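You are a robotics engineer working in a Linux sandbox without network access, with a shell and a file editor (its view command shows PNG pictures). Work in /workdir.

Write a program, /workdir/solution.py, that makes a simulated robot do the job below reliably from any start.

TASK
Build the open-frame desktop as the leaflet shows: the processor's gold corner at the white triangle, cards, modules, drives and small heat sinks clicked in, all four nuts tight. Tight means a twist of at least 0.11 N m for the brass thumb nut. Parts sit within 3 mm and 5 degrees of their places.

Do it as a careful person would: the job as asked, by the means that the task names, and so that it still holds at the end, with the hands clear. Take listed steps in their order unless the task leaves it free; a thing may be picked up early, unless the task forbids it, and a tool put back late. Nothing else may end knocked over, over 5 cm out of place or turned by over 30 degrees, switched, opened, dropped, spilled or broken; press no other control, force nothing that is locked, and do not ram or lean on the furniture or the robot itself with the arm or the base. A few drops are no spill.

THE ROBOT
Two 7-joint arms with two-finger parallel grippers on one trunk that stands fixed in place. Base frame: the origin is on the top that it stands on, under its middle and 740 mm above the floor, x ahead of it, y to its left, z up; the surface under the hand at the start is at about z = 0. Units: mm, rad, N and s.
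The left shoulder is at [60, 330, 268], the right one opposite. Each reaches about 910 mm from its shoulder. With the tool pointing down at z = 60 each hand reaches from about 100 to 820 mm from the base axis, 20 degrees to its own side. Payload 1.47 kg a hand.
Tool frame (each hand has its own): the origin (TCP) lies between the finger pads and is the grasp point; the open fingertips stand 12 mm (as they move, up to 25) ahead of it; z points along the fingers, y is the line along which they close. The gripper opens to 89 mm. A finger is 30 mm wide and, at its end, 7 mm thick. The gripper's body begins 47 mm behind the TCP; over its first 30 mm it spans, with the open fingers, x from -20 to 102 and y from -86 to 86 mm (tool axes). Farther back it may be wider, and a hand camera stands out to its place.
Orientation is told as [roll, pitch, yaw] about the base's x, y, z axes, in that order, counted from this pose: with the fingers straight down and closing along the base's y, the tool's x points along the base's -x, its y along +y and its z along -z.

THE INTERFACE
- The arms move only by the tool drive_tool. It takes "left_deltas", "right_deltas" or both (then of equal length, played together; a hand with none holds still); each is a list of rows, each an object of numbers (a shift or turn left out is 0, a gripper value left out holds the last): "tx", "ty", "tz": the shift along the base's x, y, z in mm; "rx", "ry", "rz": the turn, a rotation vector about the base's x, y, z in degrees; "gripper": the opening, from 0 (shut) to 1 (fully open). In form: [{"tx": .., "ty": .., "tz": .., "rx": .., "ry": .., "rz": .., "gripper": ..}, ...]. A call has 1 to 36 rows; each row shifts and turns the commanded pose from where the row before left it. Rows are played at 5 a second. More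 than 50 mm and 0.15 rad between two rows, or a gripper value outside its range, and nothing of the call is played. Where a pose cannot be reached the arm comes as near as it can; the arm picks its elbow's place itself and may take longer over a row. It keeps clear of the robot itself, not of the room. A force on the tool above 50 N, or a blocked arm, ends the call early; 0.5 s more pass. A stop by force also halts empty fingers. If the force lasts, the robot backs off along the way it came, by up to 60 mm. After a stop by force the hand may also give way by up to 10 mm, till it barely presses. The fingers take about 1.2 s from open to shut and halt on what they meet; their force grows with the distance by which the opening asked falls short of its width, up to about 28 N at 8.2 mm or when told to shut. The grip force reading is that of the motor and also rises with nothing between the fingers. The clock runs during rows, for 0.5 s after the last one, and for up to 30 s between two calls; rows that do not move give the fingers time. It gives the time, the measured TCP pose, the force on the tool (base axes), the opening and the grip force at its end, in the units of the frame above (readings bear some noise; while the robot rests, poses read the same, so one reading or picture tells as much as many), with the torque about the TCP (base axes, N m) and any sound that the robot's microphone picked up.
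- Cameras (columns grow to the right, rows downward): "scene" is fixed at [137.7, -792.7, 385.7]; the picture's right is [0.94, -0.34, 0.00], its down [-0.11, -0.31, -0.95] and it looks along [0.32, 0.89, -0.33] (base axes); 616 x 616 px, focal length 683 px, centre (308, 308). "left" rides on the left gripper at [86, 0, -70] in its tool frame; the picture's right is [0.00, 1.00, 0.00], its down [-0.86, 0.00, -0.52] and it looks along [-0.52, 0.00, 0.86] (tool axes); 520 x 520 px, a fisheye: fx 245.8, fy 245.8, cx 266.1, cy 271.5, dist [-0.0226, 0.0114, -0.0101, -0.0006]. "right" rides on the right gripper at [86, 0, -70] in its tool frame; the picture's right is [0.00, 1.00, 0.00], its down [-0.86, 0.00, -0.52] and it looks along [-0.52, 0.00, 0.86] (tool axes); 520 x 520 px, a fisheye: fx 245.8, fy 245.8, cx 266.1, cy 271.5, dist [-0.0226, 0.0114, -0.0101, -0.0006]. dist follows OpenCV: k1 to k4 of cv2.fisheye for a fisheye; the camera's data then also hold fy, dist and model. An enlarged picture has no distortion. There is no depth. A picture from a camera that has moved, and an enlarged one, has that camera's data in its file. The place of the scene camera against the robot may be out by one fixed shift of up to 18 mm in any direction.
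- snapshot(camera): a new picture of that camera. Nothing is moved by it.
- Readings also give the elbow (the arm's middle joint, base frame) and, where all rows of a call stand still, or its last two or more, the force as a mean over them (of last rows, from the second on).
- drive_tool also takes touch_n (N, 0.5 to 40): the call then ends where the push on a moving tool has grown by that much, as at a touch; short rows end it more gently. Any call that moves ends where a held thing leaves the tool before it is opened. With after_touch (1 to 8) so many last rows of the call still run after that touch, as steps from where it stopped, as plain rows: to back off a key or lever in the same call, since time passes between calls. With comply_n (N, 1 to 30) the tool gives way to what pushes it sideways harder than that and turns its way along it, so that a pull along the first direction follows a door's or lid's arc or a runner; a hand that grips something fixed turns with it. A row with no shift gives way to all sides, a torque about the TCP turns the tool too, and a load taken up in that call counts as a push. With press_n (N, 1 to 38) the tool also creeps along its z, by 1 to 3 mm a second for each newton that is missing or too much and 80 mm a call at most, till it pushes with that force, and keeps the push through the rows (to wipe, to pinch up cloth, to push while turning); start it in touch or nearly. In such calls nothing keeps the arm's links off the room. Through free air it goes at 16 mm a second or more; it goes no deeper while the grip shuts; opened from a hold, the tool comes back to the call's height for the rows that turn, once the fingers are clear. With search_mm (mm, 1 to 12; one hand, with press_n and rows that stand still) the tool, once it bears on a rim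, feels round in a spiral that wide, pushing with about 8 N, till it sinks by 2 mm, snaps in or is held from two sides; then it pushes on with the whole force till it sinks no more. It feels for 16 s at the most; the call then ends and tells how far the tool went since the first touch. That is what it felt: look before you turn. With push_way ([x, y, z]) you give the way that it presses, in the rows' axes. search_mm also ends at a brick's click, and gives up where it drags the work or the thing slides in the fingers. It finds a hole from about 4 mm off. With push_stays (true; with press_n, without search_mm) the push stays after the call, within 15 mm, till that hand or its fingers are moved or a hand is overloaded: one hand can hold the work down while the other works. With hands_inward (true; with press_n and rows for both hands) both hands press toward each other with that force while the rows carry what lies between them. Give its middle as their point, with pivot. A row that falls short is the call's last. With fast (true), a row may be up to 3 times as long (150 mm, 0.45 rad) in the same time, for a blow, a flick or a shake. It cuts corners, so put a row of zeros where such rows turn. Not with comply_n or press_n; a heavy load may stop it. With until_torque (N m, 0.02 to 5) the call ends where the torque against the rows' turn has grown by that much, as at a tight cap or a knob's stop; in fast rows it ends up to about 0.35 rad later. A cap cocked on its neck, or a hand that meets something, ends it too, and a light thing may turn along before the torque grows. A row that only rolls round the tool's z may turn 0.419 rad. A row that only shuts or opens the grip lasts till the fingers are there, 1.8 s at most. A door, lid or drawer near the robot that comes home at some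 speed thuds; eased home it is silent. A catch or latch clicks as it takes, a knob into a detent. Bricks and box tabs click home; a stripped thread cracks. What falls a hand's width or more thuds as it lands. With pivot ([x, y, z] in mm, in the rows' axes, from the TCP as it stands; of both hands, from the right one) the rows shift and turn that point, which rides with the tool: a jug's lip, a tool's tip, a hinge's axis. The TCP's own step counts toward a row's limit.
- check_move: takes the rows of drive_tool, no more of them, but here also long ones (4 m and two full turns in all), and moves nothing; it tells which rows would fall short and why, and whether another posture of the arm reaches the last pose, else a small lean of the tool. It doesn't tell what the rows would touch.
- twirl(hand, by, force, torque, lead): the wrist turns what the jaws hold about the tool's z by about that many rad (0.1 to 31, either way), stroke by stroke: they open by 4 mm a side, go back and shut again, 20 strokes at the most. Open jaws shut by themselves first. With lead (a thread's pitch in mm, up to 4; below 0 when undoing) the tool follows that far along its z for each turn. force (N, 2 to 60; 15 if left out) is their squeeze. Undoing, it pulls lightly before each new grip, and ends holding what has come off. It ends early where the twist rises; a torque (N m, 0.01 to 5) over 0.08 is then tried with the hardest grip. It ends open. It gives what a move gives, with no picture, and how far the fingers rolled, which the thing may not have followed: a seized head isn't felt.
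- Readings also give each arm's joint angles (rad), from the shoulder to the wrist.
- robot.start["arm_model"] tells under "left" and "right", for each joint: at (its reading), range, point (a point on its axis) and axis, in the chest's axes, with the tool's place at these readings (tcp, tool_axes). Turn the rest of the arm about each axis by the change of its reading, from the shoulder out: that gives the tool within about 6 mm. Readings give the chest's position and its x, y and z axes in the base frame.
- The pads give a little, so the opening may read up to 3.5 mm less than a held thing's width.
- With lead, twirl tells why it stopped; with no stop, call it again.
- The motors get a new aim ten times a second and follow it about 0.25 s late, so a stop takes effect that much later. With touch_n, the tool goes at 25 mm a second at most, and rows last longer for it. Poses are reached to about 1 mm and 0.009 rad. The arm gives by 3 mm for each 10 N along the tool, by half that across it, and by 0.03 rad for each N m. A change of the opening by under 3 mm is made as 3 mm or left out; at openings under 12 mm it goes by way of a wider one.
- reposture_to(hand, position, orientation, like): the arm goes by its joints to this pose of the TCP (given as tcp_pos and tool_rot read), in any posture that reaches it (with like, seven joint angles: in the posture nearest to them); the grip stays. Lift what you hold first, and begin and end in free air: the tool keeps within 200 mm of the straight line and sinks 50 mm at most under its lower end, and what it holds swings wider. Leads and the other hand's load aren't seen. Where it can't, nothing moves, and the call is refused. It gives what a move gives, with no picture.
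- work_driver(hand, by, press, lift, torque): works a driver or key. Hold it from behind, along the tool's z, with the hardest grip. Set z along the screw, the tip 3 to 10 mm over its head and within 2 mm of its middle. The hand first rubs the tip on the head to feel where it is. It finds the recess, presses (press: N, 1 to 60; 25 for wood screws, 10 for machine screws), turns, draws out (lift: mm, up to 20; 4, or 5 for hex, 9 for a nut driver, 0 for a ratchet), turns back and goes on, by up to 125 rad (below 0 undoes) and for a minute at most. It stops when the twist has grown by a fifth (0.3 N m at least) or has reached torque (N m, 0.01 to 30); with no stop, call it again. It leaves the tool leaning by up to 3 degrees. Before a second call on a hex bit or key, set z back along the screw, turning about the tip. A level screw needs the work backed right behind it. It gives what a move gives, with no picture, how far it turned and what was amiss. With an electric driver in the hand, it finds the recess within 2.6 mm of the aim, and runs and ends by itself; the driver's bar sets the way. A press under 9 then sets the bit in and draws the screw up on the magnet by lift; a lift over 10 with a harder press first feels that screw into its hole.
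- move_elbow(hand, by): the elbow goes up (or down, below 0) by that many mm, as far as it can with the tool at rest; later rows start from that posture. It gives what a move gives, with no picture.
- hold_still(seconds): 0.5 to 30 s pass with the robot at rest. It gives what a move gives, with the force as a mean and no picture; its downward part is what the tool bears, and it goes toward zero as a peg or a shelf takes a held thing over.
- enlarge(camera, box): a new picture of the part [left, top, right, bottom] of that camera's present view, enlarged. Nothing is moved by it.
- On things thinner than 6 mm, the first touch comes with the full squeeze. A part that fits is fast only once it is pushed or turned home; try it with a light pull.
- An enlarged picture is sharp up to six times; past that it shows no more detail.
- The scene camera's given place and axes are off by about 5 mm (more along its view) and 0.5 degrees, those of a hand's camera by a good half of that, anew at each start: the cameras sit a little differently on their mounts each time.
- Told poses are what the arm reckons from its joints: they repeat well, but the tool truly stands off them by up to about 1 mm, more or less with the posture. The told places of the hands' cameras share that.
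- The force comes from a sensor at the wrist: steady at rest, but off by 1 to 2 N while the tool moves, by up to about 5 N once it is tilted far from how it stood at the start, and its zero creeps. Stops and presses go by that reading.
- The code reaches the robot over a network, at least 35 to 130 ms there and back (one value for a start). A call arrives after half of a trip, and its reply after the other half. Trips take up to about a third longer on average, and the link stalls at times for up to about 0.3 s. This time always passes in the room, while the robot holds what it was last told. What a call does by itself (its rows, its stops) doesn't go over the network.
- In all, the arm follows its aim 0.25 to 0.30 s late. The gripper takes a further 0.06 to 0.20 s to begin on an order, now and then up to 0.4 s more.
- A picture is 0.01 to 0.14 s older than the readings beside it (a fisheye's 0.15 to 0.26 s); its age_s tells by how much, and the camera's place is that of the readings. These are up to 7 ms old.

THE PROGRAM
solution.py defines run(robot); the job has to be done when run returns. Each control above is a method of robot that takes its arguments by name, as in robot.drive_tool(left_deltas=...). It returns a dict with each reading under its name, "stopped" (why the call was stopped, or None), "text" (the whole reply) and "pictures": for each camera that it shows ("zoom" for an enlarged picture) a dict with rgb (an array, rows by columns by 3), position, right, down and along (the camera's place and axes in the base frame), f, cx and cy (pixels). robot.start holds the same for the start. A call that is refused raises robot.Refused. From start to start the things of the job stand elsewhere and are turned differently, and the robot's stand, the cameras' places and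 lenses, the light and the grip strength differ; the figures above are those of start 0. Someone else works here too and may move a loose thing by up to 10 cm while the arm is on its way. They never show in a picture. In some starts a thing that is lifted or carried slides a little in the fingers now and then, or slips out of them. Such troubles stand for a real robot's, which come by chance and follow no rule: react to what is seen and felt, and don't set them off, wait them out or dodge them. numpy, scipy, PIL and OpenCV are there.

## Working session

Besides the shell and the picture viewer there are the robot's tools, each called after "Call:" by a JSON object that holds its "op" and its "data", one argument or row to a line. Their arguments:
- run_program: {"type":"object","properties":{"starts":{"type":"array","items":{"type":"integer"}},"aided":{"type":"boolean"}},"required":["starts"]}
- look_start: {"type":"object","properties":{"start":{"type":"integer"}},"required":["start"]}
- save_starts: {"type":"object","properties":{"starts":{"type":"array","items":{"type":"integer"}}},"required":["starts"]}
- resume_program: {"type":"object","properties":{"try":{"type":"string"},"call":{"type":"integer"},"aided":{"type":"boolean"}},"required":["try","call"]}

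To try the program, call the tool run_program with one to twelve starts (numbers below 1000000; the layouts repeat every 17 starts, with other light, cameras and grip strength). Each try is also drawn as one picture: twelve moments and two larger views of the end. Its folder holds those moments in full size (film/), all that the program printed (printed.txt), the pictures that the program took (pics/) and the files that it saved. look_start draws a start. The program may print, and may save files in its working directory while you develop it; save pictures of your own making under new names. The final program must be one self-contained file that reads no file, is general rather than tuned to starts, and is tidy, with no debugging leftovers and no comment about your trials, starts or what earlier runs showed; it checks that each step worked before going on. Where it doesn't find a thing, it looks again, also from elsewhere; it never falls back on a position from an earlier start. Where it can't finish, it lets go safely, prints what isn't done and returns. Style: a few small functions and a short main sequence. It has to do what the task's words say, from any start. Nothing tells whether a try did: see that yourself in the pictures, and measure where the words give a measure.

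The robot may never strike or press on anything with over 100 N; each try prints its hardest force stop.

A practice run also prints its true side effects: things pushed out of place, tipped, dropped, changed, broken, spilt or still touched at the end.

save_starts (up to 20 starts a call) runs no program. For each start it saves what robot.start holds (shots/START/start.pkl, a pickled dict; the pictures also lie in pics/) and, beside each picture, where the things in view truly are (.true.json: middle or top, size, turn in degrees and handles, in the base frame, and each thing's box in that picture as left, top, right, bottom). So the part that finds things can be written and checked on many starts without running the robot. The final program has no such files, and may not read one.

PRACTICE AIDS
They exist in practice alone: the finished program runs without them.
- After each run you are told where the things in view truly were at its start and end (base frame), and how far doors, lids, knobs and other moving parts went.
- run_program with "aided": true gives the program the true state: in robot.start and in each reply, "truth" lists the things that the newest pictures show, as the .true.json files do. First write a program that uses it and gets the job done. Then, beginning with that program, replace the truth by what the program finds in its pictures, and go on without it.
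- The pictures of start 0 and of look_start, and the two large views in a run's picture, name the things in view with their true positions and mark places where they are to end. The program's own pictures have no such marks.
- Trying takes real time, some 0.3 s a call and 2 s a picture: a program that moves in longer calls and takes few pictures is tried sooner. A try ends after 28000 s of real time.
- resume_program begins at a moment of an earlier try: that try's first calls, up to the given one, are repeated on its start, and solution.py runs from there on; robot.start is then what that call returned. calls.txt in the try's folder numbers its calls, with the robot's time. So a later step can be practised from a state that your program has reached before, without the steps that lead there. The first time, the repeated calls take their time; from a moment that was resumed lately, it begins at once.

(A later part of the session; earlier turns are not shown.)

```bash
cd /workdir && ls && wc -l src/* && cat src/d_arm.py
```

```text
G_COOLER.pkl
G_DRIVE.pkl
G_FAN.pkl
G_FLASH.pkl
G_GRAPHICS.pkl
G_MEMORY.pkl
G_NETWORK.pkl
G_POWER.pkl
G_PROCESSOR.pkl
G_REGULATOR_SINK.pkl
__pycache__
ba.py
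ba0.0.pkl
ba0.5.pkl
build.py
core.py
cs.py
data
dev.py
dev.txt
devlog.py
e1.py
e10.py
e2.py
e3.py
e4.py
e5.py
e6.py
e7.py
e8.py
e9.py
ed.py
edit1.py
edit2.py
exp.py
exp_all.py
exp_coin.py
exp_coin2.py
exp_drop.py
exp_probe.py
exp_sub.py
exp_sub2.py
kin0.py
lg.py
lib0.py
mounts.pkl
o1.txt
o2.txt
off.py
ov.py
pc.py
pics
probe.pkl
probe_like.py
pv.py
runs
shots
solution.py
src
src_018
src_019
src_025
src_026
src_029
src_031
src_032
start0
t.py
t1.py
t10.py
t11.py
t12.py
t13.py
t14.py
t15.py
t16.py
t17.py
t18.py
t19.py
t2.py
t20.py
t21.py
t22.py
t23.py
t24.py
t25.py
t26.py
t27.py
t28.py
t29.py
t3.py
t30.py
t31.py
t32.py
t33.py
t34.py
t35.py
t36.py
t37.py
t38.py
t39.py
t4.py
t40.py
t41.py
t42.py
t43.py
t44.py
t45.py
t46.py
t47.py
t48.py
t49.py
t5.py
t50.py
t6.py
t7.py
t7a.txt
t7b.txt
t8.py
t9.py
tab.py
util.py
v
   163 src/a_geometry.py
   107 src/b_shapes.py
   467 src/c_vision.py
   120 src/d_arm.py
   205 src/e_robot.py
   104 src/f_models.py
   258 src/g_parts.py
    71 src/h_bench.py
   238 src/i_find.py
   108 src/j_plan.py
   409 src/k_work.py
    34 src/l_main.py
  2284 total
# ---------------------------------------------------------------- the arms

OPEN = 89.0
TOOL_DOWN = pose(turn=np.pi * Y)
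# The right arm's links when it stands straight up, from its foot: the joint that carries each, and its box.
LINKS = [(0, (0, 0, 0, 0, -50, 270, 70)), (0, (0, 0, 0, 0, -10, 0, 76)), (1, (-15, 15, -15, 85, 253, 283, 46)),
         (2, (-20, 20, 85, 95, 243, 392, 36)), (2, (-10, 10, -10, 85, 355, 390, 40)), (3, (0, 0, 0, 10, 400, 520, 44)),
         (3, (25, 70, -85, 45, 540, 578, 32)), (4, (-40, 45, -85, -80, 575, 665, 32)),
         (4, (-37, -13, -80, 12, 645, 665, 32)), (4, (-25, -25, 0, 0, 660, 770, 44)),
         (5, (-43, -7, -65, -50, 815, 922, 24)), (6, (-110, -13, -35, 33, 892, 915, 30)),
         (6, (-101, -101, 0, 0, 895, 985, 41)), (6, (-70, -70, 0, 0, 930, 940, 40))]
PALM = [(-5, 5, -33, 33, -100, -67, 20), (-7, 7, -22, 22, -125, -110, 30), (-58, -28, -18, 18, -131, -84),
        (0, 0, -20, 20, -165, -160, 38), (74, 102, -13, 13, -100, -62), (35, 80, -4, 4, -130, -90)]
TRUNK = [(0, 0, 0, 0, 0, 80, 48), (-110, 35, -15, 15, 110, 135, 15), (-70, -70, 0, 0, 100, 700, 42)]


def fingertip(gap):
    """How far the fingertips stand ahead of the TCP."""
    return np.sqrt(55 ** 2 - (gap / 2 - 9) ** 2) - 30


def finger_rows(gap):
    y, tip = gap / 2, fingertip(gap)
    rows = [(-15, 15, y, y + 7, tip - 40, tip), (-9, 9, y + 7, y + 14, tip - 45, tip - 11),
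            (-15, 15, min(y + 3, 14), y + 18, -60, tip - 54), (-15, 15, y + 3, y + 18, tip - 54, tip - 40),
            (-10, 10, y + 14, y + 33, tip - 72, tip - 50), (-8, 8, y + 25, y + 52 - gap / 9, -95, tip - 62)]
    return [(x0, x1, side * y0, side * y1, z0, z1) for x0, x1, y0, y1, z0, z1 in rows for side in (1, -1)]


def hand_boxes(gap, slack=0.0):
    """The room that the hand takes up as each finger opens by slack."""
    ends = np.array([finger_rows(gap), finger_rows(min(gap + 2 * slack, OPEN))]).reshape(2, -1, 3, 2)
    return Boxes.of(list(np.stack([ends.min((0, 3)), ends.max((0, 3))], -1).reshape(-1, 6)) + PALM)


def between_fingers(gap):
    return Boxes.of([(-15, 15, -gap / 2 - 1, gap / 2 + 1, fingertip(gap) - 40, fingertip(gap))])


@lru_cache(maxsize=8)
def hand_shape(gap):
    """The parts of the hand that its own camera sees."""
    return Shape([box("dark", *row) for row in finger_rows(gap)[:10] + [(-28, 28, -55, 55, -130, -45)]])


def downward(position, yaw):
    return pose(position, np.multiply.outer(yaw, Z)) @ TOOL_DOWN


class Kinematics:
    """One arm's joints and links, for stacks of joint angles."""

    def __init__(self, start, side):
        model = start["arm_model"][side]
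        chest = pose_of_axes(start["chest position"], *start["chest axes"])
        self.limits = np.array(model["range"]).T
        self.points, self.axes = placed(chest, np.array(model["point"])), turned(chest, unit(np.array(model["axis"])))
        self.zero, self.tcp = np.array(model["at"]), chest @ pose_of_axes(model["tcp"], *model["tool_axes"])
        self.foot = self.points[0] * [1, 1, 0]
        self.rolling = np.eye(7)[6] * (self.axes[6] @ self.tcp[:3, 2]).round()  # the joints' change as the tool rolls
        self.carriers = [joint for joint, _ in LINKS]
        self.links = Boxes.of(row for _, row in LINKS)
        self.links.poses[:, 1, 3] *= self.axes[0, 2].round()
        self.links = self.links.at(pose(self.foot))
        self.links.poses = inv(self.frames(np.zeros(7))[self.carriers]) @ self.links.poses

    def frames(self, joints):
        """How the foot and each of the seven links have moved."""
        moves = pose(turn=(joints - self.zero)[..., None] * self.axes)
        moves[..., :3, 3] = self.points - np.einsum("...nij,nj->...ni", moves[..., :3, :3], self.points)
        frames = [np.broadcast_to(np.eye(4), moves.shape[:-3] + (4, 4))]
        for joint in range(7):
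            frames.append(frames[-1] @ moves[..., joint, :, :])
        return np.stack(frames, -3)

    def tool(self, joints):
        return self.frames(joints)[..., 7, :, :] @ self.tcp

    def link_boxes(self, joints):
        return Boxes(self.frames(joints)[..., self.carriers, :, :] @ self.links.poses, self.links.half, self.links.radius)

    def outreach(self, joints):
        """How far the wrist stands out ahead of the shoulder. Where that is little, the robot picks postures of its own."""
        frames = self.frames(joints)
        ahead = np.cross(turned(frames[..., 3, :, :], self.axes[3]), Z)
        return ((placed(frames[..., 5, :, :], self.points[5]) - self.foot) * ahead).sum(-1)

    def solve(self, tools, joints, swivel=None, rounds=25):
        """Joint angles for the tool poses, from a first guess, and whether they reach them."""
        joints = np.array(np.broadcast_to(joints, tools.shape[:-2] + (7,)))
        weights = np.r_[np.full(3, 1 / 300), 1, 1, 1]
        for turn in range(rounds + 1):
            frames = self.frames(joints)
            tool = frames[..., 7, :, :] @ self.tcp
            error = step_between(tool, tools) * weights
            if turn == rounds:
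                break
            axes = np.einsum("...nij,nj->...ni", frames[..., :7, :3, :3], self.axes)
            points = np.einsum("...nij,nj->...ni", frames[..., :7, :3, :3], self.points) + frames[..., :7, :3, 3]
            rates = np.concatenate([np.cross(axes, tool[..., None, :3, 3] - points), axes], -1) * weights
            inverse = rates @ inv(np.swapaxes(rates, -1, -2) @ rates + 2e-4 * np.eye(6))
            wish = np.zeros_like(joints)
            if swivel is not None and turn < rounds - 4:
                wish[..., 2] = 0.7 * (swivel - joints[..., 2])
            step = wish + (inverse @ (error[..., None] - np.swapaxes(rates, -1, -2) @ wish[..., None]))[..., 0]
            joints = joints + step / np.maximum(1, np.abs(step[..., :6]).max(-1, keepdims=True) / 0.5)
            joints[..., :6] = np.clip(joints[..., :6], self.limits[0, :6] + 0.06, self.limits[1, :6] - 0.06)
        if swivel is not None:
            joints[..., 6] = (joints[..., 6] + np.pi) % (2 * np.pi) - np.pi
        inside = (np.abs(joints[..., 6]) < self.limits[1, 6] - 0.1) & (joints[..., 3] > 0.4)
        return joints, inside & (np.abs(error).max(-1) < 1e-3)

    def guess(self, tools, swivel, twist):
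        """A first guess of the joint angles, with the elbow up."""
        wrist = backed(tools, 240)[..., :3, 3] - self.foot
        bearing = np.arctan2(wrist[..., 1], wrist[..., 0]) * self.axes[0, 2]
        joints = np.tile([0, 0, swivel, 1.9, twist, 1.2, 0], bearing.shape + (1,))
        joints[..., 0] = bearing - swivel
        joints[..., 6] = turn_of(inv(self.tool(joints)) @ tools)[..., 2] * self.rolling[6]
        return joints
```

```bash
cd /workdir && cat src/e_robot.py
```

```text
POSTURES = [(0, 0), (0.6, 0), (-0.6, 0), (0, 1.5), (0, -1.5), (1.1, 0), (-1.1, 0)]  # elbow swivel, wrist twist
PARKED = np.array([0, -0.6, 0, 1.5, 0, 1.8, 0])
NO_BOXES = Boxes.of([])


def strain(joints):
    """How awkward postures are."""
    return (np.abs(joints[..., 2]) + np.abs(joints[..., 4]) + np.abs(joints[..., 6]) / 2) / 4 + 0.15 / np.abs(joints[..., 5])


class Arm(Kinematics):
    """One arm: its readings, its hand camera and its moves."""

    def __init__(self, robot, side):
        super().__init__(robot.start, side)
        self.robot, self.side = robot, side
        self.other, self.held, self.held_gap, self.clicks = None, None, 0.0, 0
        self.read(robot.start)
        self.aim = self.place
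        self.mount = np.eye(4)  # the camera's true pose in its told one
        self.tint = tint_of(robot.start["pictures"][side]["rgb"][:345])
        self.first_view = self.view_of(robot.start["pictures"][side])

    def read(self, reply):
        self.joints, self.gap = np.array(reply[self.side + "_joint angles"]), reply[self.side + "_finger_gap"]
        turn = Rotation.from_euler("xyz", reply[self.side + "_tool_rot"]).as_rotvec()
        self.place = pose(reply[self.side + "_tcp_pos"], turn) @ TOOL_DOWN
        self.force = np.array(reply[self.side + "_contact_force"])

    def call(self, control, **arguments):
        try:
            reply = getattr(self.robot, control)(**arguments)
        except self.robot.Refused as refusal:
            raise Refusal(f"{control} was refused: {refusal}") from None
        self.read(reply)
        self.other.read(reply)
        self.clicks += "snap" in reply.get("heard", "")
        if reply["stopped"] or control == "twirl" or "press_n" in arguments:
            self.aim = self.place
        for arm in (self, self.other):
            if arm.held and arm.gap < arm.held_gap / 2:
                raise Slip(f"the {arm.lose().name} slipped out of the fingers")
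        return reply

    def lose(self):
        """Takes note that the held part now lies somewhere below the hand."""
        part, self.held = self.held, None
        part.leave(raised(part.place, -part.outline()[:, 2].min()))
        return part

    def hand(self):
        """The hand and what it holds, in the tool's axes."""
        return hand_boxes(self.gap) + (self.held.body.at(self.held.local) if self.held else NO_BOXES)

    def boxes(self, joints):
        return self.link_boxes(joints) + hand_boxes(self.gap).at(self.tool(joints))

    def room_for(self, joints, hand, scene, at_work=False):
        """The clearance of the arm and of a hand on it from the arm itself and from the scene, which a hand at work may touch."""
        links, hand = self.link_boxes(joints), hand.at(self.tool(joints))
        return np.minimum.reduce([links[2:].clearance(scene) - 8, hand.clearance(NO_BOXES if at_work else scene),
                                  (hand + links[10:]).clearance(links[:5]), hand.clearance(links[5:10]) - 8,
                                  self.outreach(joints) - 55])

    def postures(self, stops, hand, scene, margin):
        """For each of many ways, a posture at its first stop from which the tool gets to the others; and whether there is one."""
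        joints, found = np.zeros((len(stops[0]), 7)), np.zeros(len(stops[0]), bool)
        for swivel, twist in POSTURES:
            left = np.flatnonzero(~found)
            for k, tools in enumerate(stops):
                if len(left) and k == 0:
                    bent, reached = self.solve(tools[left], self.guess(tools[left], swivel, twist), swivel)
                    joints[left] = bent
                elif len(left):
                    bent, reached = self.solve(tools[left], joints[left], rounds=8)
                if len(left):
                    left = left[reached][self.room_for(bent[reached], hand, scene, k > 0) >= (0 if k else margin)]
            found[left] = True
        return joints, found

    def route(self, goal, scene, berth=45):
        """Postures by way of which the arm gets to the goal untouched. Away from both ends the hand keeps a berth if it can."""
        hand, ends = self.hand(), np.array([self.joints, goal])
        margin, at_ends = min(20, self.room_for(ends, hand, scene).min() - 1.5), hand.at(self.tool(ends))
        end_gaps = at_ends.clearance(scene, berth)

        def free(a, b):
            steps = np.linspace(a, b, 2 + int(np.abs(b - a).max() / 0.04))
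            hands = hand.at(self.tool(steps))
            away = np.linalg.norm((hands.poses[:, None] - at_ends.poses)[..., :3, 3], axis=-1).max(-1)
            wanted = np.minimum(berth, (end_gaps + away / 5).min(1)) - 4
            return (hands.clearance(scene, berth) >= wanted).all() and self.room_for(steps, hand, scene).min() >= margin

        def detours(end, spread):
            tool = self.tool(end)
            shifts = np.array([0 * Z, 50 * Z, 110 * Z, 190 * Z, -spread * tool[:3, 2]] * 3)
            shifts[5:] += RNG.normal(0, spread, (10, 3))
            vias, reached = self.solve(pose(shifts) @ tool, end, rounds=10)
            return [end] + [via for via in vias[1:][reached[1:]] if free(end, via)]

        if free(*ends):
            return [goal]
        for spread in (40, 80) if berth else (40, 80, 120, 160):
            pairs = itertools.product(detours(ends[0], spread), detours(ends[1], spread))
            for a, b in sorted(pairs, key=lambda vias: np.abs(np.diff([ends[0], *vias, goal], axis=0)).sum())[1:50]:
                if free(a, b):
                    return [via for via in (a, b) if np.abs(via - ends).max(1).min() > 1e-6] + [goal]
        if berth:
            return self.route(goal, scene, 0)
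        raise Trouble(f"there is no free way for the {self.side} arm")

    def travel(self, goal, scene):
        """Goes to a posture. Long swings stray from the planned way, so with a part in the hand it takes short ones."""
        for via in self.route(goal, scene) if np.abs(goal - self.joints).max() > 0.04 else ():
            stages = 1 + int(np.abs(via - self.joints).max() / (0.9 if self.held else np.inf))
            for joints in np.linspace(self.joints, via, stages + 1)[1:]:
                self.swing(joints)

    def swing(self, goal, splits=3):
        """Goes straight by the joints: in stages, where the tool would stray far or the robot refuses the whole way."""
        tools = self.tool(np.linspace(self.joints, goal, 13))
        path, chord = tools[:, :3, 3], np.linspace(*tools[[0, -1], :3, 3], 13)
        reply = None
        if not splits or np.linalg.norm(path - chord, axis=1).max() < 120 and path[:, 2].min() > chord[:, 2].min() - 35:
            turn = Rotation.from_matrix((tools[-1] @ inv(TOOL_DOWN))[:3, :3]).as_euler("xyz")
            with contextlib.suppress(Refusal) if splits else contextlib.nullcontext():
                reply = self.call("reposture_to", hand=self.side, position=path[-1].tolist(), orientation=turn.tolist(), like=goal.tolist())
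        if reply is None:
            self.swing((self.joints + goal) / 2, splits - 1)
            self.swing(goal, splits - 1)
        elif reply["stopped"]:
            raise Trouble(reply["stopped"])
        else:
            self.aim = tools[-1]

    def drive(self, rows, **options):
        return self.call("drive_tool", **{self.side + "_deltas": rows}, **options)

    def slide(self, goal, speed=150, **options):
        """Takes the tool along a straight line. Tells whether it got there."""
        step = step_between(self.aim, goal)
        count = int(np.clip(np.ceil(max(np.linalg.norm(step[:3]) * 5 / speed, np.linalg.norm(step[3:]) / 0.12)), 1, 36))
        row = dict(zip(("tx", "ty", "tz", "rx", "ry", "rz"), (np.r_[step[:3], step[3:] / DEG] / count).tolist()))
        self.aim = goal
        return not self.drive([row] * count, **options)["stopped"]

    def bear(self):
        """The force on the tool at rest."""
        self.call("hold_still", seconds=0.5)
        return self.force

    def lower(self, depth, speed=12):
        """Lowers the hand till it touches something. Tells whether it did."""
        return not self.slide(raised(self.aim, -depth), speed, touch_n=4)

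    def press(self, force):
        """Pushes straight down in small steps, till something clicks, gives way or bears the force; then eases off."""
        clicks, start, idle = self.clicks, self.place, self.force
        for _ in range(18):
            push, drift = self.force - idle, step_between(start, self.place)[:3]
            if self.clicks > clicks or push[2] > force - 1.5 or drift[2] < -3:
                break
            step = np.r_[np.clip(0.1 * push[:2] - 0.7 * drift[:2], -1, 1), -min(2 + push[2] / 4, 4, 0.4 * (force - push[2]))]
            self.slide(pose(step) @ self.aim)
        self.slide(self.place, speed=30)

    def feel_round(self, radius):
        self.drive([{"tz": 0}] * 5, press_n=10, push_way=[0, 0, -1], search_mm=radius)

    def rock(self, point, turn):
        """Pushes down while the tool turns about a point: to one side, to the other and back."""
        rows = [dict(zip(("rx", "ry", "rz"), (way * turn / DEG / 4).tolist())) for way in np.repeat((0, 1, -1, -1, 1), 4)]
        self.drive(rows, press_n=12, push_way=[0, 0, -1], pivot=(point - self.place[:3, 3]).tolist())

    def open_to(self, gap):
        self.drive([{"gripper": float(np.clip(gap / OPEN, 0, 1))}])

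    def view_of(self, picture, points=None):
        return View(picture, self.mount, self.tint, [(hand_shape(round(self.gap)), self.place)], (self, self.joints, points))

    def look_at(self, points, widest=170):
        """An enlarged picture that holds the points."""
        self.call("hold_still", seconds=0.5)
        pixels = pixels_of(self.first_view.lens, placed(inv(self.place @ CAMERA_IN_TOOL @ self.mount), points)).clip(60, 460)
        middle, half = (pixels.max(0) + pixels.min(0)) / 2, np.clip(np.ptp(pixels, axis=0).max() / 2, 42, widest)
        box = np.r_[middle - half, middle + half].clip(20, 500)
        return self.view_of(self.robot.enlarge(camera=self.side, box=box.tolist())["pictures"]["zoom"], points)

    def viewpoint(self, target, distance, scene, unlike=(), heading=None):
        """A posture from which the camera sees the target from above, if possible from a new side."""
        count = 160
        lean, bearing = 40 * DEG * RNG.random(count), 2 * np.pi * RNG.random(count)
        sights = pose(turn=lean[:, None] * np.c_[np.cos(bearing), np.sin(bearing), np.zeros(count)])
        yaw = 2 * np.pi * RNG.random(count) if heading is None else heading + RNG.normal(0, 0.2, count)
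        cameras = pose(target) @ sights @ backed(downward(np.zeros(3), yaw), distance) @ pose(turn=np.pi / 2 * Z)
        tools = cameras @ pose(turn=-16 * DEG * X) @ inv(CAMERA_IN_TOOL)
        joints, found = self.postures([tools], self.hand(), scene, 20)
        ray = Boxes.of([(0, 0, 0, 0, 60, distance - 130, 12)]).at(cameras)
        found &= np.minimum(ray.clearance(scene), ray.clearance(self.link_boxes(joints)) - 15) > 0
        cost = 2 * lean + 0.3 * np.abs(joints - self.joints).max(1) + np.abs(joints[:, 2]) / 2
        for view in unlike:
            cost += 4 * np.maximum(0, 0.55 - np.arccos(unit(target - view.camera[:3, 3]) @ cameras[:, :3, 2].T * 0.9999))
        if not found.any():
            raise Trouble(f"the {self.side} camera has no view of {np.round(target)}")
        return joints[np.argmin(np.where(found, cost, np.inf))]
```

```bash
cd /workdir && cat src/k_work.py
```

```text
# ---------------------------------------------------------------- handling parts

def measure(thing, view, spread, wide, others, axes=np.eye(4), stretch=0.0, rivals=()):
    """A thing's pose and quality of fit in one view."""
    def fitted(guess, leeway):
        return fit(thing.shape, guess, [view], np.array(leeway), others, axes, stretch=stretch)

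    return refit(fitted, thing.place, spread, wide, rivals)


def take(bench, arm, part, grip, joints):
    """Closes the hand on a part that lies ready or that the other hand shows. Gives the force on the empty hand."""
    width, expected = grip.widths[0], part.place
    arm.open_to(width + 2 * SLACK)
    try:
        arm.travel(joints, bench.scene(arm))
    except Trouble:
        part.shun(arm, grip)
        raise
    others = bench.sights(part) + [(hand_shape(round(arm.other.gap)), arm.other.place)]
    height, tilt = (1.5, 0.015) if arm.other.held or part.strayed else (0.4, 0.005)
    yaw = 0.005 if part.base in bench.racks else 0.03
    view = arm.look_at(part.outline(8))
    if view.sees(placed(expected, part.shape.skin[0][:200]), others).mean() > 0.15:
        place, quality = measure(part, view, [1.5, 1.5, height, tilt, tilt, yaw], [4, 4, 2 * height, 0.04, 0.04, 3 * yaw],
                                 others, stretch=part.stretch)
        part.put(place, part.base)
        if quality < 0.1 or not part.is_near(expected, 7, 0.3):
            raise Trouble(f"the {part.name} is no longer where it was")

    def pinched(short):
        return part.body.at(part.place).clearance(between_fingers(width).at(backed(tool, short))) < 0

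    tool = part.place @ grip.tools[0]
    free, idle, shallow = arm.slide(backed(tool, 45), speed=80), arm.force, not pinched(4.5)
    free = free and arm.slide(backed(tool, 0.5 * shallow), speed=20, touch_n=5)
    if free and shallow:
        arm.open_to(width + 2)
        free = arm.slide(backed(tool, -3), speed=8, touch_n=4)
    if not free:
        arm.slide(backed(arm.place, 0.5))
    short = placed(inv(arm.place), tool[:3, 3])[2]
    if pinched(short + 1.5):
        arm.open_to(0)
        if max(0.25, width - 4) < arm.gap < width + 4.5:
            arm.held, arm.held_gap, part.tried = part, arm.gap, []
            part.put(backed(arm.place, -short) @ inv(grip.tools[0]), arm)
            return idle
    part.shun(arm, grip)
    withdraw(arm, max(width, arm.gap - SLACK))
    raise Trouble(f"the fingers missed the {part.name}")


def withdraw(arm, width):
    """Opens the hand and takes it back."""
    arm.held = None
    arm.open_to(width + 2 * SLACK)
    arm.slide(backed(arm.place, APPROACH), speed=100)


def squared(arm):
    """The held part's place with the faces that lie nearly flat on the pads lying quite so."""
    part, closing = arm.held, arm.place[:3, 1]
    normal = max([*part.place[:3, :3].T, *-part.place[:3, :3].T], key=closing.dot)
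    turn = np.cross(normal, closing) * (normal @ closing > np.cos(0.06))
    return pose(part.middle, turn) @ pose(-part.middle) @ part.place


def check_hold(bench, arm):
    """Measures how the part sits in the hand, where it may have slid or turned. Tells whether that is about as it was."""
    part, expected, closing = arm.held, squared(arm), arm.place[:3, 1]
    if part.hidden_by(arm):
        return True
    part.put(expected, arm)
    pads, down = pose(placed(arm.place, (fingertip(arm.gap) - 8) * Z)), closing[2] * closing - Z
    slid = np.array([pads @ pose(way * down, turn * closing) @ inv(pads) @ expected
                     for way, turn in itertools.product((0, 6, 12, 18, 24), (-0.2, 0, 0.2))])
    rivals = [*slid[part.body.at(slid).clearance(between_fingers(arm.gap).at(arm.place)) < 0], *(expected @ turn for turn in part.lookalikes)]
    view = arm.look_at(part.outline(8))
    place, quality = measure(part, view, [0.45, 0.3, 2.8, 0.003, 0.009, 0.006], [4, 0.4, 4, 0.004, 0.12, 0.008],
                             bench.sights(part), arm.place, part.stretch, rivals)
    if quality > 0.1:
        part.put(part.marked(place, view), arm)
    return part.is_near(expected, 6, 0.15)


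def check_frame(bench, arm, seat):
    """Measures where the frame stands, by the camera that is to guide the hand. Tells whether it showed there clearly."""
    frame, others = bench.frame, bench.sights(bench.frame)
    if seat[2, 3] > bench.fan.seat[2, 3]:
        frame, others = bench.frame_with_fan, bench.sights(bench.frame, bench.fan)
        frame.put(bench.frame.place)
    points = frame.shape.edges[0]
    view = arm.look_at(placed(frame.place, points[np.linalg.norm((points - seat[:3, 3])[:, :2], axis=1) < 75]), 115)
    place, quality = measure(frame, view, [1.2, 1.2, 0.6, 0.003, 0.003, 0.005], [4, 4, 0.6, 0.003, 0.003, 0.02], others)
    bench.frame.put(place)
    return quality > 0.16


def is_in_seat(bench, part):
    return any(part.is_near(raised(bench.frame.place @ seat, 2), 4, 0.3) for seat in part.seats)


def lies_home(bench, part):
    """Tells whether the part is one that is only laid in, and lies where it should."""
    loose = not part.clicks and not isinstance(part, Nut)
    return loose and any(part.is_near(bench.frame.place @ seat, 2, 3 * DEG) for seat in part.seats)


def pick(bench, part):
    """Finds the part and lifts it. Tells whether it did, or else the part lies home or holds fast in its seat."""
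    views = locate(bench, part)
    part.put(part.marked(part.place, views[0]))
    if lies_home(bench, part):
        return False
    part.tried.append(part.middle)
    arm, (grip, *_) = choose(bench, part, [(arm, at_pick(bench, arm, part, part.grips)[0]) for arm in bench.arms])
    usable_grip, joints = at_pick(bench, arm, part, grip)
    if np.isinf(usable_grip.costs[0]):
        part.shun(arm, grip)
        raise Trouble(f"the {part.name} is out of reach")
    in_seat = is_in_seat(bench, part)
    on_rack = min(part.body.at(part.place).clearance(rack.body.at(rack.place)) for rack in bench.racks) < 2
    pull = 1.7 + part.shape.radius / 60 if on_rack else 4 if in_seat else 12
    bench.make_way(arm)
    idle, start = take(bench, arm, part, grip, joints[0])[2], arm.place
    if arm.slide(raised(start, 22), speed=25, touch_n=pull + 2.5 + max(0, arm.force[2] - idle)) and idle - arm.force[2] < pull:
        arm.slide(raised(start, LIFT), speed=80)
        return True
    arm.slide(start, speed=25, touch_n=10)
    part.put(part.place)
    part.shun(arm, grip)
    withdraw(arm, arm.gap)
    if not in_seat:
        raise Trouble(f"the {part.name} sticks")
    return False


def held_grip(arm):
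    return Grips(inv(arm.held.local)[None], np.array([arm.gap + 1]), np.zeros(1))


def hand_over(bench, giver, grip):
    part = giver.held
    give_joints, take_joints = meeting(bench, giver, part, grip)
    bench.go(giver, give_joints)
    if check_hold(bench, giver):
        take(bench, giver.other, part, grip, take_joints)
        withdraw(giver, giver.gap)


def regrip(bench, part):
    """Passes the part from hand to hand till it is held so that it can go in."""
    for _ in range(5):
        arm = part.base
        check_hold(bench, arm)
        _, (_, *onward) = choose(bench, part, [(arm, held_grip(arm))])
        if not onward:
            return
        hand_over(bench, arm, onward[0])
    raise Trouble(f"the {part.name} keeps changing hands")


def lay_down(bench, arm):
    """Puts what the hand holds on a free spot of the table."""
    hand, scene = arm.hand(), bench.scene(arm, parked=True)
    spots = pose(RNG.uniform((170, -350, 0), (480, 550, 0), (400, 3)))
    spots = spots[np.argsort(-Boxes.of([(-30, 30, -30, 30, 45, 50)]).at(spots).clearance(scene, 90).round())[:40]]
    reach = (hand.poses[:, 2, 3] + hand.extent()[:, 2]).max()
    tools = spots @ downward(reach * Z, RNG.uniform(-np.pi, np.pi, len(spots)))
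    joints, found = arm.postures([raised(tools, 25), tools], hand, scene, 15)
    if not found.any():
        raise Trouble(f"there is no room to put the {arm.held.name} down")
    bench.go(arm, joints[found.argmax()])
    arm.lower(40)
    arm.lose()
    withdraw(arm, arm.gap + 20)


# ---------------------------------------------------------------- setting parts in

def height_above(bench, part, seat):
    return part.middle[2] - placed(bench.frame.place @ seat, part.shape.middle)[2]


def offer(bench, arm, doubting=True):
    """Brings the held part just above its seat, and gives that seat."""
    part = arm.held
    costs, (seat,), (joints,) = at_seat(bench, arm, part, held_grip(arm))
    if np.isinf(costs[0]):
        raise Trouble(f"the {part.name} cannot be set in as it is held")
    bench.go(arm, joints)
    for height in (8, 3):
        if not check_hold(bench, arm):
            arm.slide(raised(arm.place, part.depth + HOVER - height_above(bench, part, seat)), speed=50)
            raise Trouble(f"the {part.name} has moved in the fingers")
        if not check_frame(bench, arm, seat) and doubting and height > 3:
            follow(bench, bench.frame, views_round(bench, bench.frame, 2))
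            return offer(bench, arm, False)
        arm.slide(raised(bench.frame.place @ seat, part.depth + height) @ inv(part.local), speed=3 * height, touch_n=4)
    return seat


def feel_in(bench, arm, seat):
    """Lowers the held part into its seat. It feels for the mouth if it lands on the rim, and rocks if it jams there."""
    part, clicks, mouth = arm.held, arm.clicks, raised(bench.frame.place @ seat, arm.held.depth)
    foot = np.r_[placed(mouth, part.shape.middle)[:2], bench.frame.place[2, 3] + part.seat[2, 3] + part.depth]
    for way in (None, 2.5, Z, arm.place[:3, 1], 4, Z):
        if np.ndim(way):
            arm.rock(foot, 1.6 * DEG * way)
        elif way:
            arm.feel_round(way)
        arm.lower(height_above(bench, part, seat) + 8)
        if arm.clicks > clicks or height_above(bench, part, seat) < part.entered:
            break
    if isinstance(part, Nut):
        arm.feel_round(2.5)
    height = height_above(bench, part, seat)
    missed = height >= max(part.entered, min(0.65 * part.depth, 4)) or np.linalg.norm((part.middle - foot)[:2]) > 4
    if missed and arm.clicks == clicks and not part.hidden_by(arm):
        arm.slide(raised(arm.place, part.depth + HOVER - height), speed=30)
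        raise Trouble(f"the {part.name} does not go in")


def walls_felt(arm, idle):
    """Moves the held part to either side of its foot. Gives the ways in which it met a wall."""
    start, ways = raised(arm.place, 0.4), []
    for way in np.outer((1, -1), arm.held.place[:3, 0]):
        arm.slide(start, speed=20)
        arm.slide(pose(3.2 * way) @ start, speed=8, touch_n=5)
        if (arm.place - start)[:3, 3] @ way < 1.5 or (idle - arm.bear()) @ way > 0.8:
            ways.append(way)
    arm.slide(start, speed=20)
    return ways


def push_in(bench, arm, seat):
    """Lowers the held part into its seat and presses on it. If its thin foot then stands beside the slot, it moves over."""
    part, clicks, idle = arm.held, arm.clicks, arm.bear()
    while True:
        feel_in(bench, arm, seat)
        if arm.clicks == clicks and not isinstance(part, Nut):
            arm.press(40 if part.topples else 26 if part.clicks else 7)
        walls = walls_felt(arm, idle) if part.topples and arm.clicks == clicks and part.misses < 4 else None
        if walls is None or len(walls) == 2 or arm.clicks > clicks:
            return
        part.misses += 1
        again = walls and part.misses % 2
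        arm.slide(raised(arm.place, part.depth + (8 if again else HOVER)), speed=30)
        if not again:
            raise Trouble(f"the {part.name} has missed its slot")
        arm.slide(pose(4.8 * walls[0]) @ arm.aim, speed=30)
        part.put(raised(bench.frame.place @ seat, part.depth + 4), arm)


def stand_over(bench, part, height, gap, cost_of):
    """Brings the nearest hand that can over the part's seat, fingers down. Gives it, and its pose with their tips at height."""
    tools = part.seat @ downward((height + fingertip(gap)) * Z, np.arange(0, 360, 15) * DEG)
    for arm in sorted(bench.arms, key=lambda arm: np.linalg.norm(arm.place[:3, 3] - part.middle)):
        scene, lowest = bench.scene(arm, part, parked=True), bench.frame.place @ tools
        joints, found = arm.postures([raised(lowest, 40), lowest], hand_boxes(gap), scene, 5)
        costs = np.where(found & (hand_boxes(gap).at(lowest).clearance(scene) > 2), cost_of(arm, tools, joints), np.inf)
        if np.isfinite(costs.min()):
            arm.open_to(gap)
            bench.go(arm, joints[costs.argmin()])
            check_frame(bench, arm, part.seat)
            return arm, bench.frame.place @ tools[costs.argmin()]
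    raise Trouble(f"no hand gets at the {part.name}")


def press_home(bench, part):
    """Presses on the part with shut fingertips that lie across it. Tells whether it clicked."""
    def cost_of(arm, tools, joints):
        crossing = np.abs(tools[:, 0, 0])
        return np.where(crossing > 0.6, np.abs(joints - arm.joints).max(1) - 3 * crossing, np.inf)

    arm, lowest = stand_over(bench, part, part.shape.high[2] - 3, 0, cost_of)
    clicks = arm.clicks
    if arm.slide(raised(lowest, 12), speed=40, touch_n=4) and not arm.lower(26):
        arm.slide(raised(lowest, 40), speed=60)
        return False
    arm.press(42)
    arm.slide(raised(lowest, 40), speed=60)
    return arm.clicks > clicks


def roll_home(bench, coin):
    """Rolls a coin cell that stands loose in its socket on by steps, and presses after each. Tells whether it clicked."""
    def cost_of(arm, tools, joints):
        return np.where(np.abs(tools[:, 0, 1]) > 0.99, strain(joints), np.inf)

    arm, upright = stand_over(bench, coin, 13, 3 + 2 * SLACK, cost_of)
    before, after = (pose(coin.middle, way * 12 * DEG * upright[:3, 1]) @ pose(-coin.middle) @ upright for way in (-1, 1))
    clicks = arm.clicks
    arm.slide(raised(before, 15), speed=40)
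    for _ in range(22):
        arm.slide(before, speed=20, touch_n=6)
        arm.open_to(0)
        if arm.clicks > clicks or not 2 < arm.gap < 5:
            break
        arm.slide(raised(after, 1.5), speed=25, touch_n=8)
        arm.lower(5)
        arm.press(30)
        arm.open_to(3 + 2 * SLACK)
    withdraw(arm, 3)
    return arm.clicks > clicks


def click_in(bench, part):
    """Makes a part click that stands in its seat. Tells whether it did."""
    return press_home(bench, part) or (roll_home if isinstance(part, Coin) else press_home)(bench, part)


def turn_nut(arm, nut, lowest, way):
    """Turns a nut by one stroke, in the middle of the wrist's range, where the elbow keeps still. Tells what stopped it."""
    middle = raised(lowest, max(0.5, 3.5 - nut.turned * nut.pitch / (2 * np.pi)))
    if not all(arm.slide(middle @ pose(turn=roll * Z), speed=25, touch_n=5) for roll in (0, -way * nut.stroke / 2)):
        return "a touch"
    reply = arm.call("twirl", hand=arm.side, by=way * nut.stroke, lead=way * nut.pitch, torque=0.16)
    nut.turned += way * max(0.5, abs(reply.get("fingers rolled", 0)))
    return (reply["stopped"] or "") if arm.gap > nut.width else "an empty grip"


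def screw_down(bench, nut):
    """Turns a nut down its stud, and tells whether it got as far as it was to go. One that jams early is undone again."""
    arm, lowest = stand_over(bench, nut, 3.5, nut.width + 2 * SLACK, lambda arm, tools, joints: strain(joints) + np.abs(joints[:, 6]))
    seen = lowest = levelled(lowest, lowest[2, 3])
    stop = ""
    while nut.turned < (72 if nut.snug else 28) and (not stop or "too hard" in stop):
        stop = turn_nut(arm, nut, lowest, 1)
        drawn = (0.6 * lowest + 0.4 * arm.place - seen)[:3, 3] * [1, 1, 0]  # the stud draws the hand toward its axis
        lowest = pose(drawn.clip(-3.5, 3.5)) @ seen
    jammed = "torque" in stop and nut.turned < 24
    while jammed and nut.turned > -3 and not turn_nut(arm, nut, lowest, -1):
        pass
    withdraw(arm, nut.width)
    return not jammed if "torque" in stop else not nut.snug and nut.turned >= 28


def is_seated(bench, arm, part):
    """Tells whether the part shows at its place."""
    view, seat = arm.look_at(part.outline(8)), part.place
    place, quality = measure(part, view, [0.8, 0.8, 0.5, 0.008, 0.008, 0.01], [3, 3, 2, 0.08, 0.08, 0.06], bench.sights(part), stretch=part.stretch)
    part.put(part.marked(place, view))
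    seated = quality > 0.15 and part.is_near(seat, part.leeway, 4 * DEG)
    part.put(seat, bench.frame)
    return seated


def set_in(bench, arm):
    """Sets the held part into its seat, makes it fast and lets go. Tells whether it is home."""
    part, clicks = arm.held, arm.clicks
    seat, width = offer(bench, arm), arm.gap
    push_in(bench, arm, seat)
    height = height_above(bench, part, seat)
    part.leave(bench.frame.place @ seat, bench.frame)
    withdraw(arm, width)
    if isinstance(part, Nut):
        part.turned = 0.0
        return screw_down(bench, part)
    if part.clicks:
        return arm.clicks > clicks or click_in(bench, part)
    return height < part.down and is_seated(bench, arm, part)


def make_fast(bench, part):
    """Finishes a part that has caught in its seat by itself. Tells whether it is home."""
    part.put(part.place, bench.frame)
    if isinstance(part, Nut):
        return screw_down(bench, part)
    if part.clicks:
        return press_home(bench, part) or height_above(bench, part, part.seat) < 1.5
    return lies_home(bench, part)


def install(bench, part):
    """Gets a part into its place, taking it up again from wherever a failed attempt has left it."""
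    failures = 0
    for _ in range(12):
        try:
            if isinstance(part.base, Arm) or pick(bench, part):
                regrip(bench, part)
                part.done = set_in(bench, part.base)
            else:
                part.done = make_fast(bench, part)
            if part.done:
                return
            raise Trouble(f"the {part.name} is not home")
        except Exception as trouble:
            print(f"{part.name}: {trouble}")
            failures = failures + 1 if isinstance(part.base, Arm) else 0
        if failures > 2:
            part.shun(part.base, held_grip(part.base))
            with contextlib.suppress(Trouble, Slip):
                lay_down(bench, part.base)


def tighten(bench, nuts):
    """Draws the nuts tight crosswise. The fan settles under them, so it goes round till none of them gives any more."""
    for _ in range(4):
        before = np.array([nut.turned for nut in nuts])
        for nut in nuts:
            started, nut.done, nut.snug = nut.done, False, True
            with contextlib.suppress(Trouble):
                nut.done = started and screw_down(bench, nut)
            if not nut.done:
                install(bench, nut)
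        if np.abs(before - [nut.turned for nut in nuts]).max() < 1.5 or not all(nut.done for nut in nuts):
            break
```

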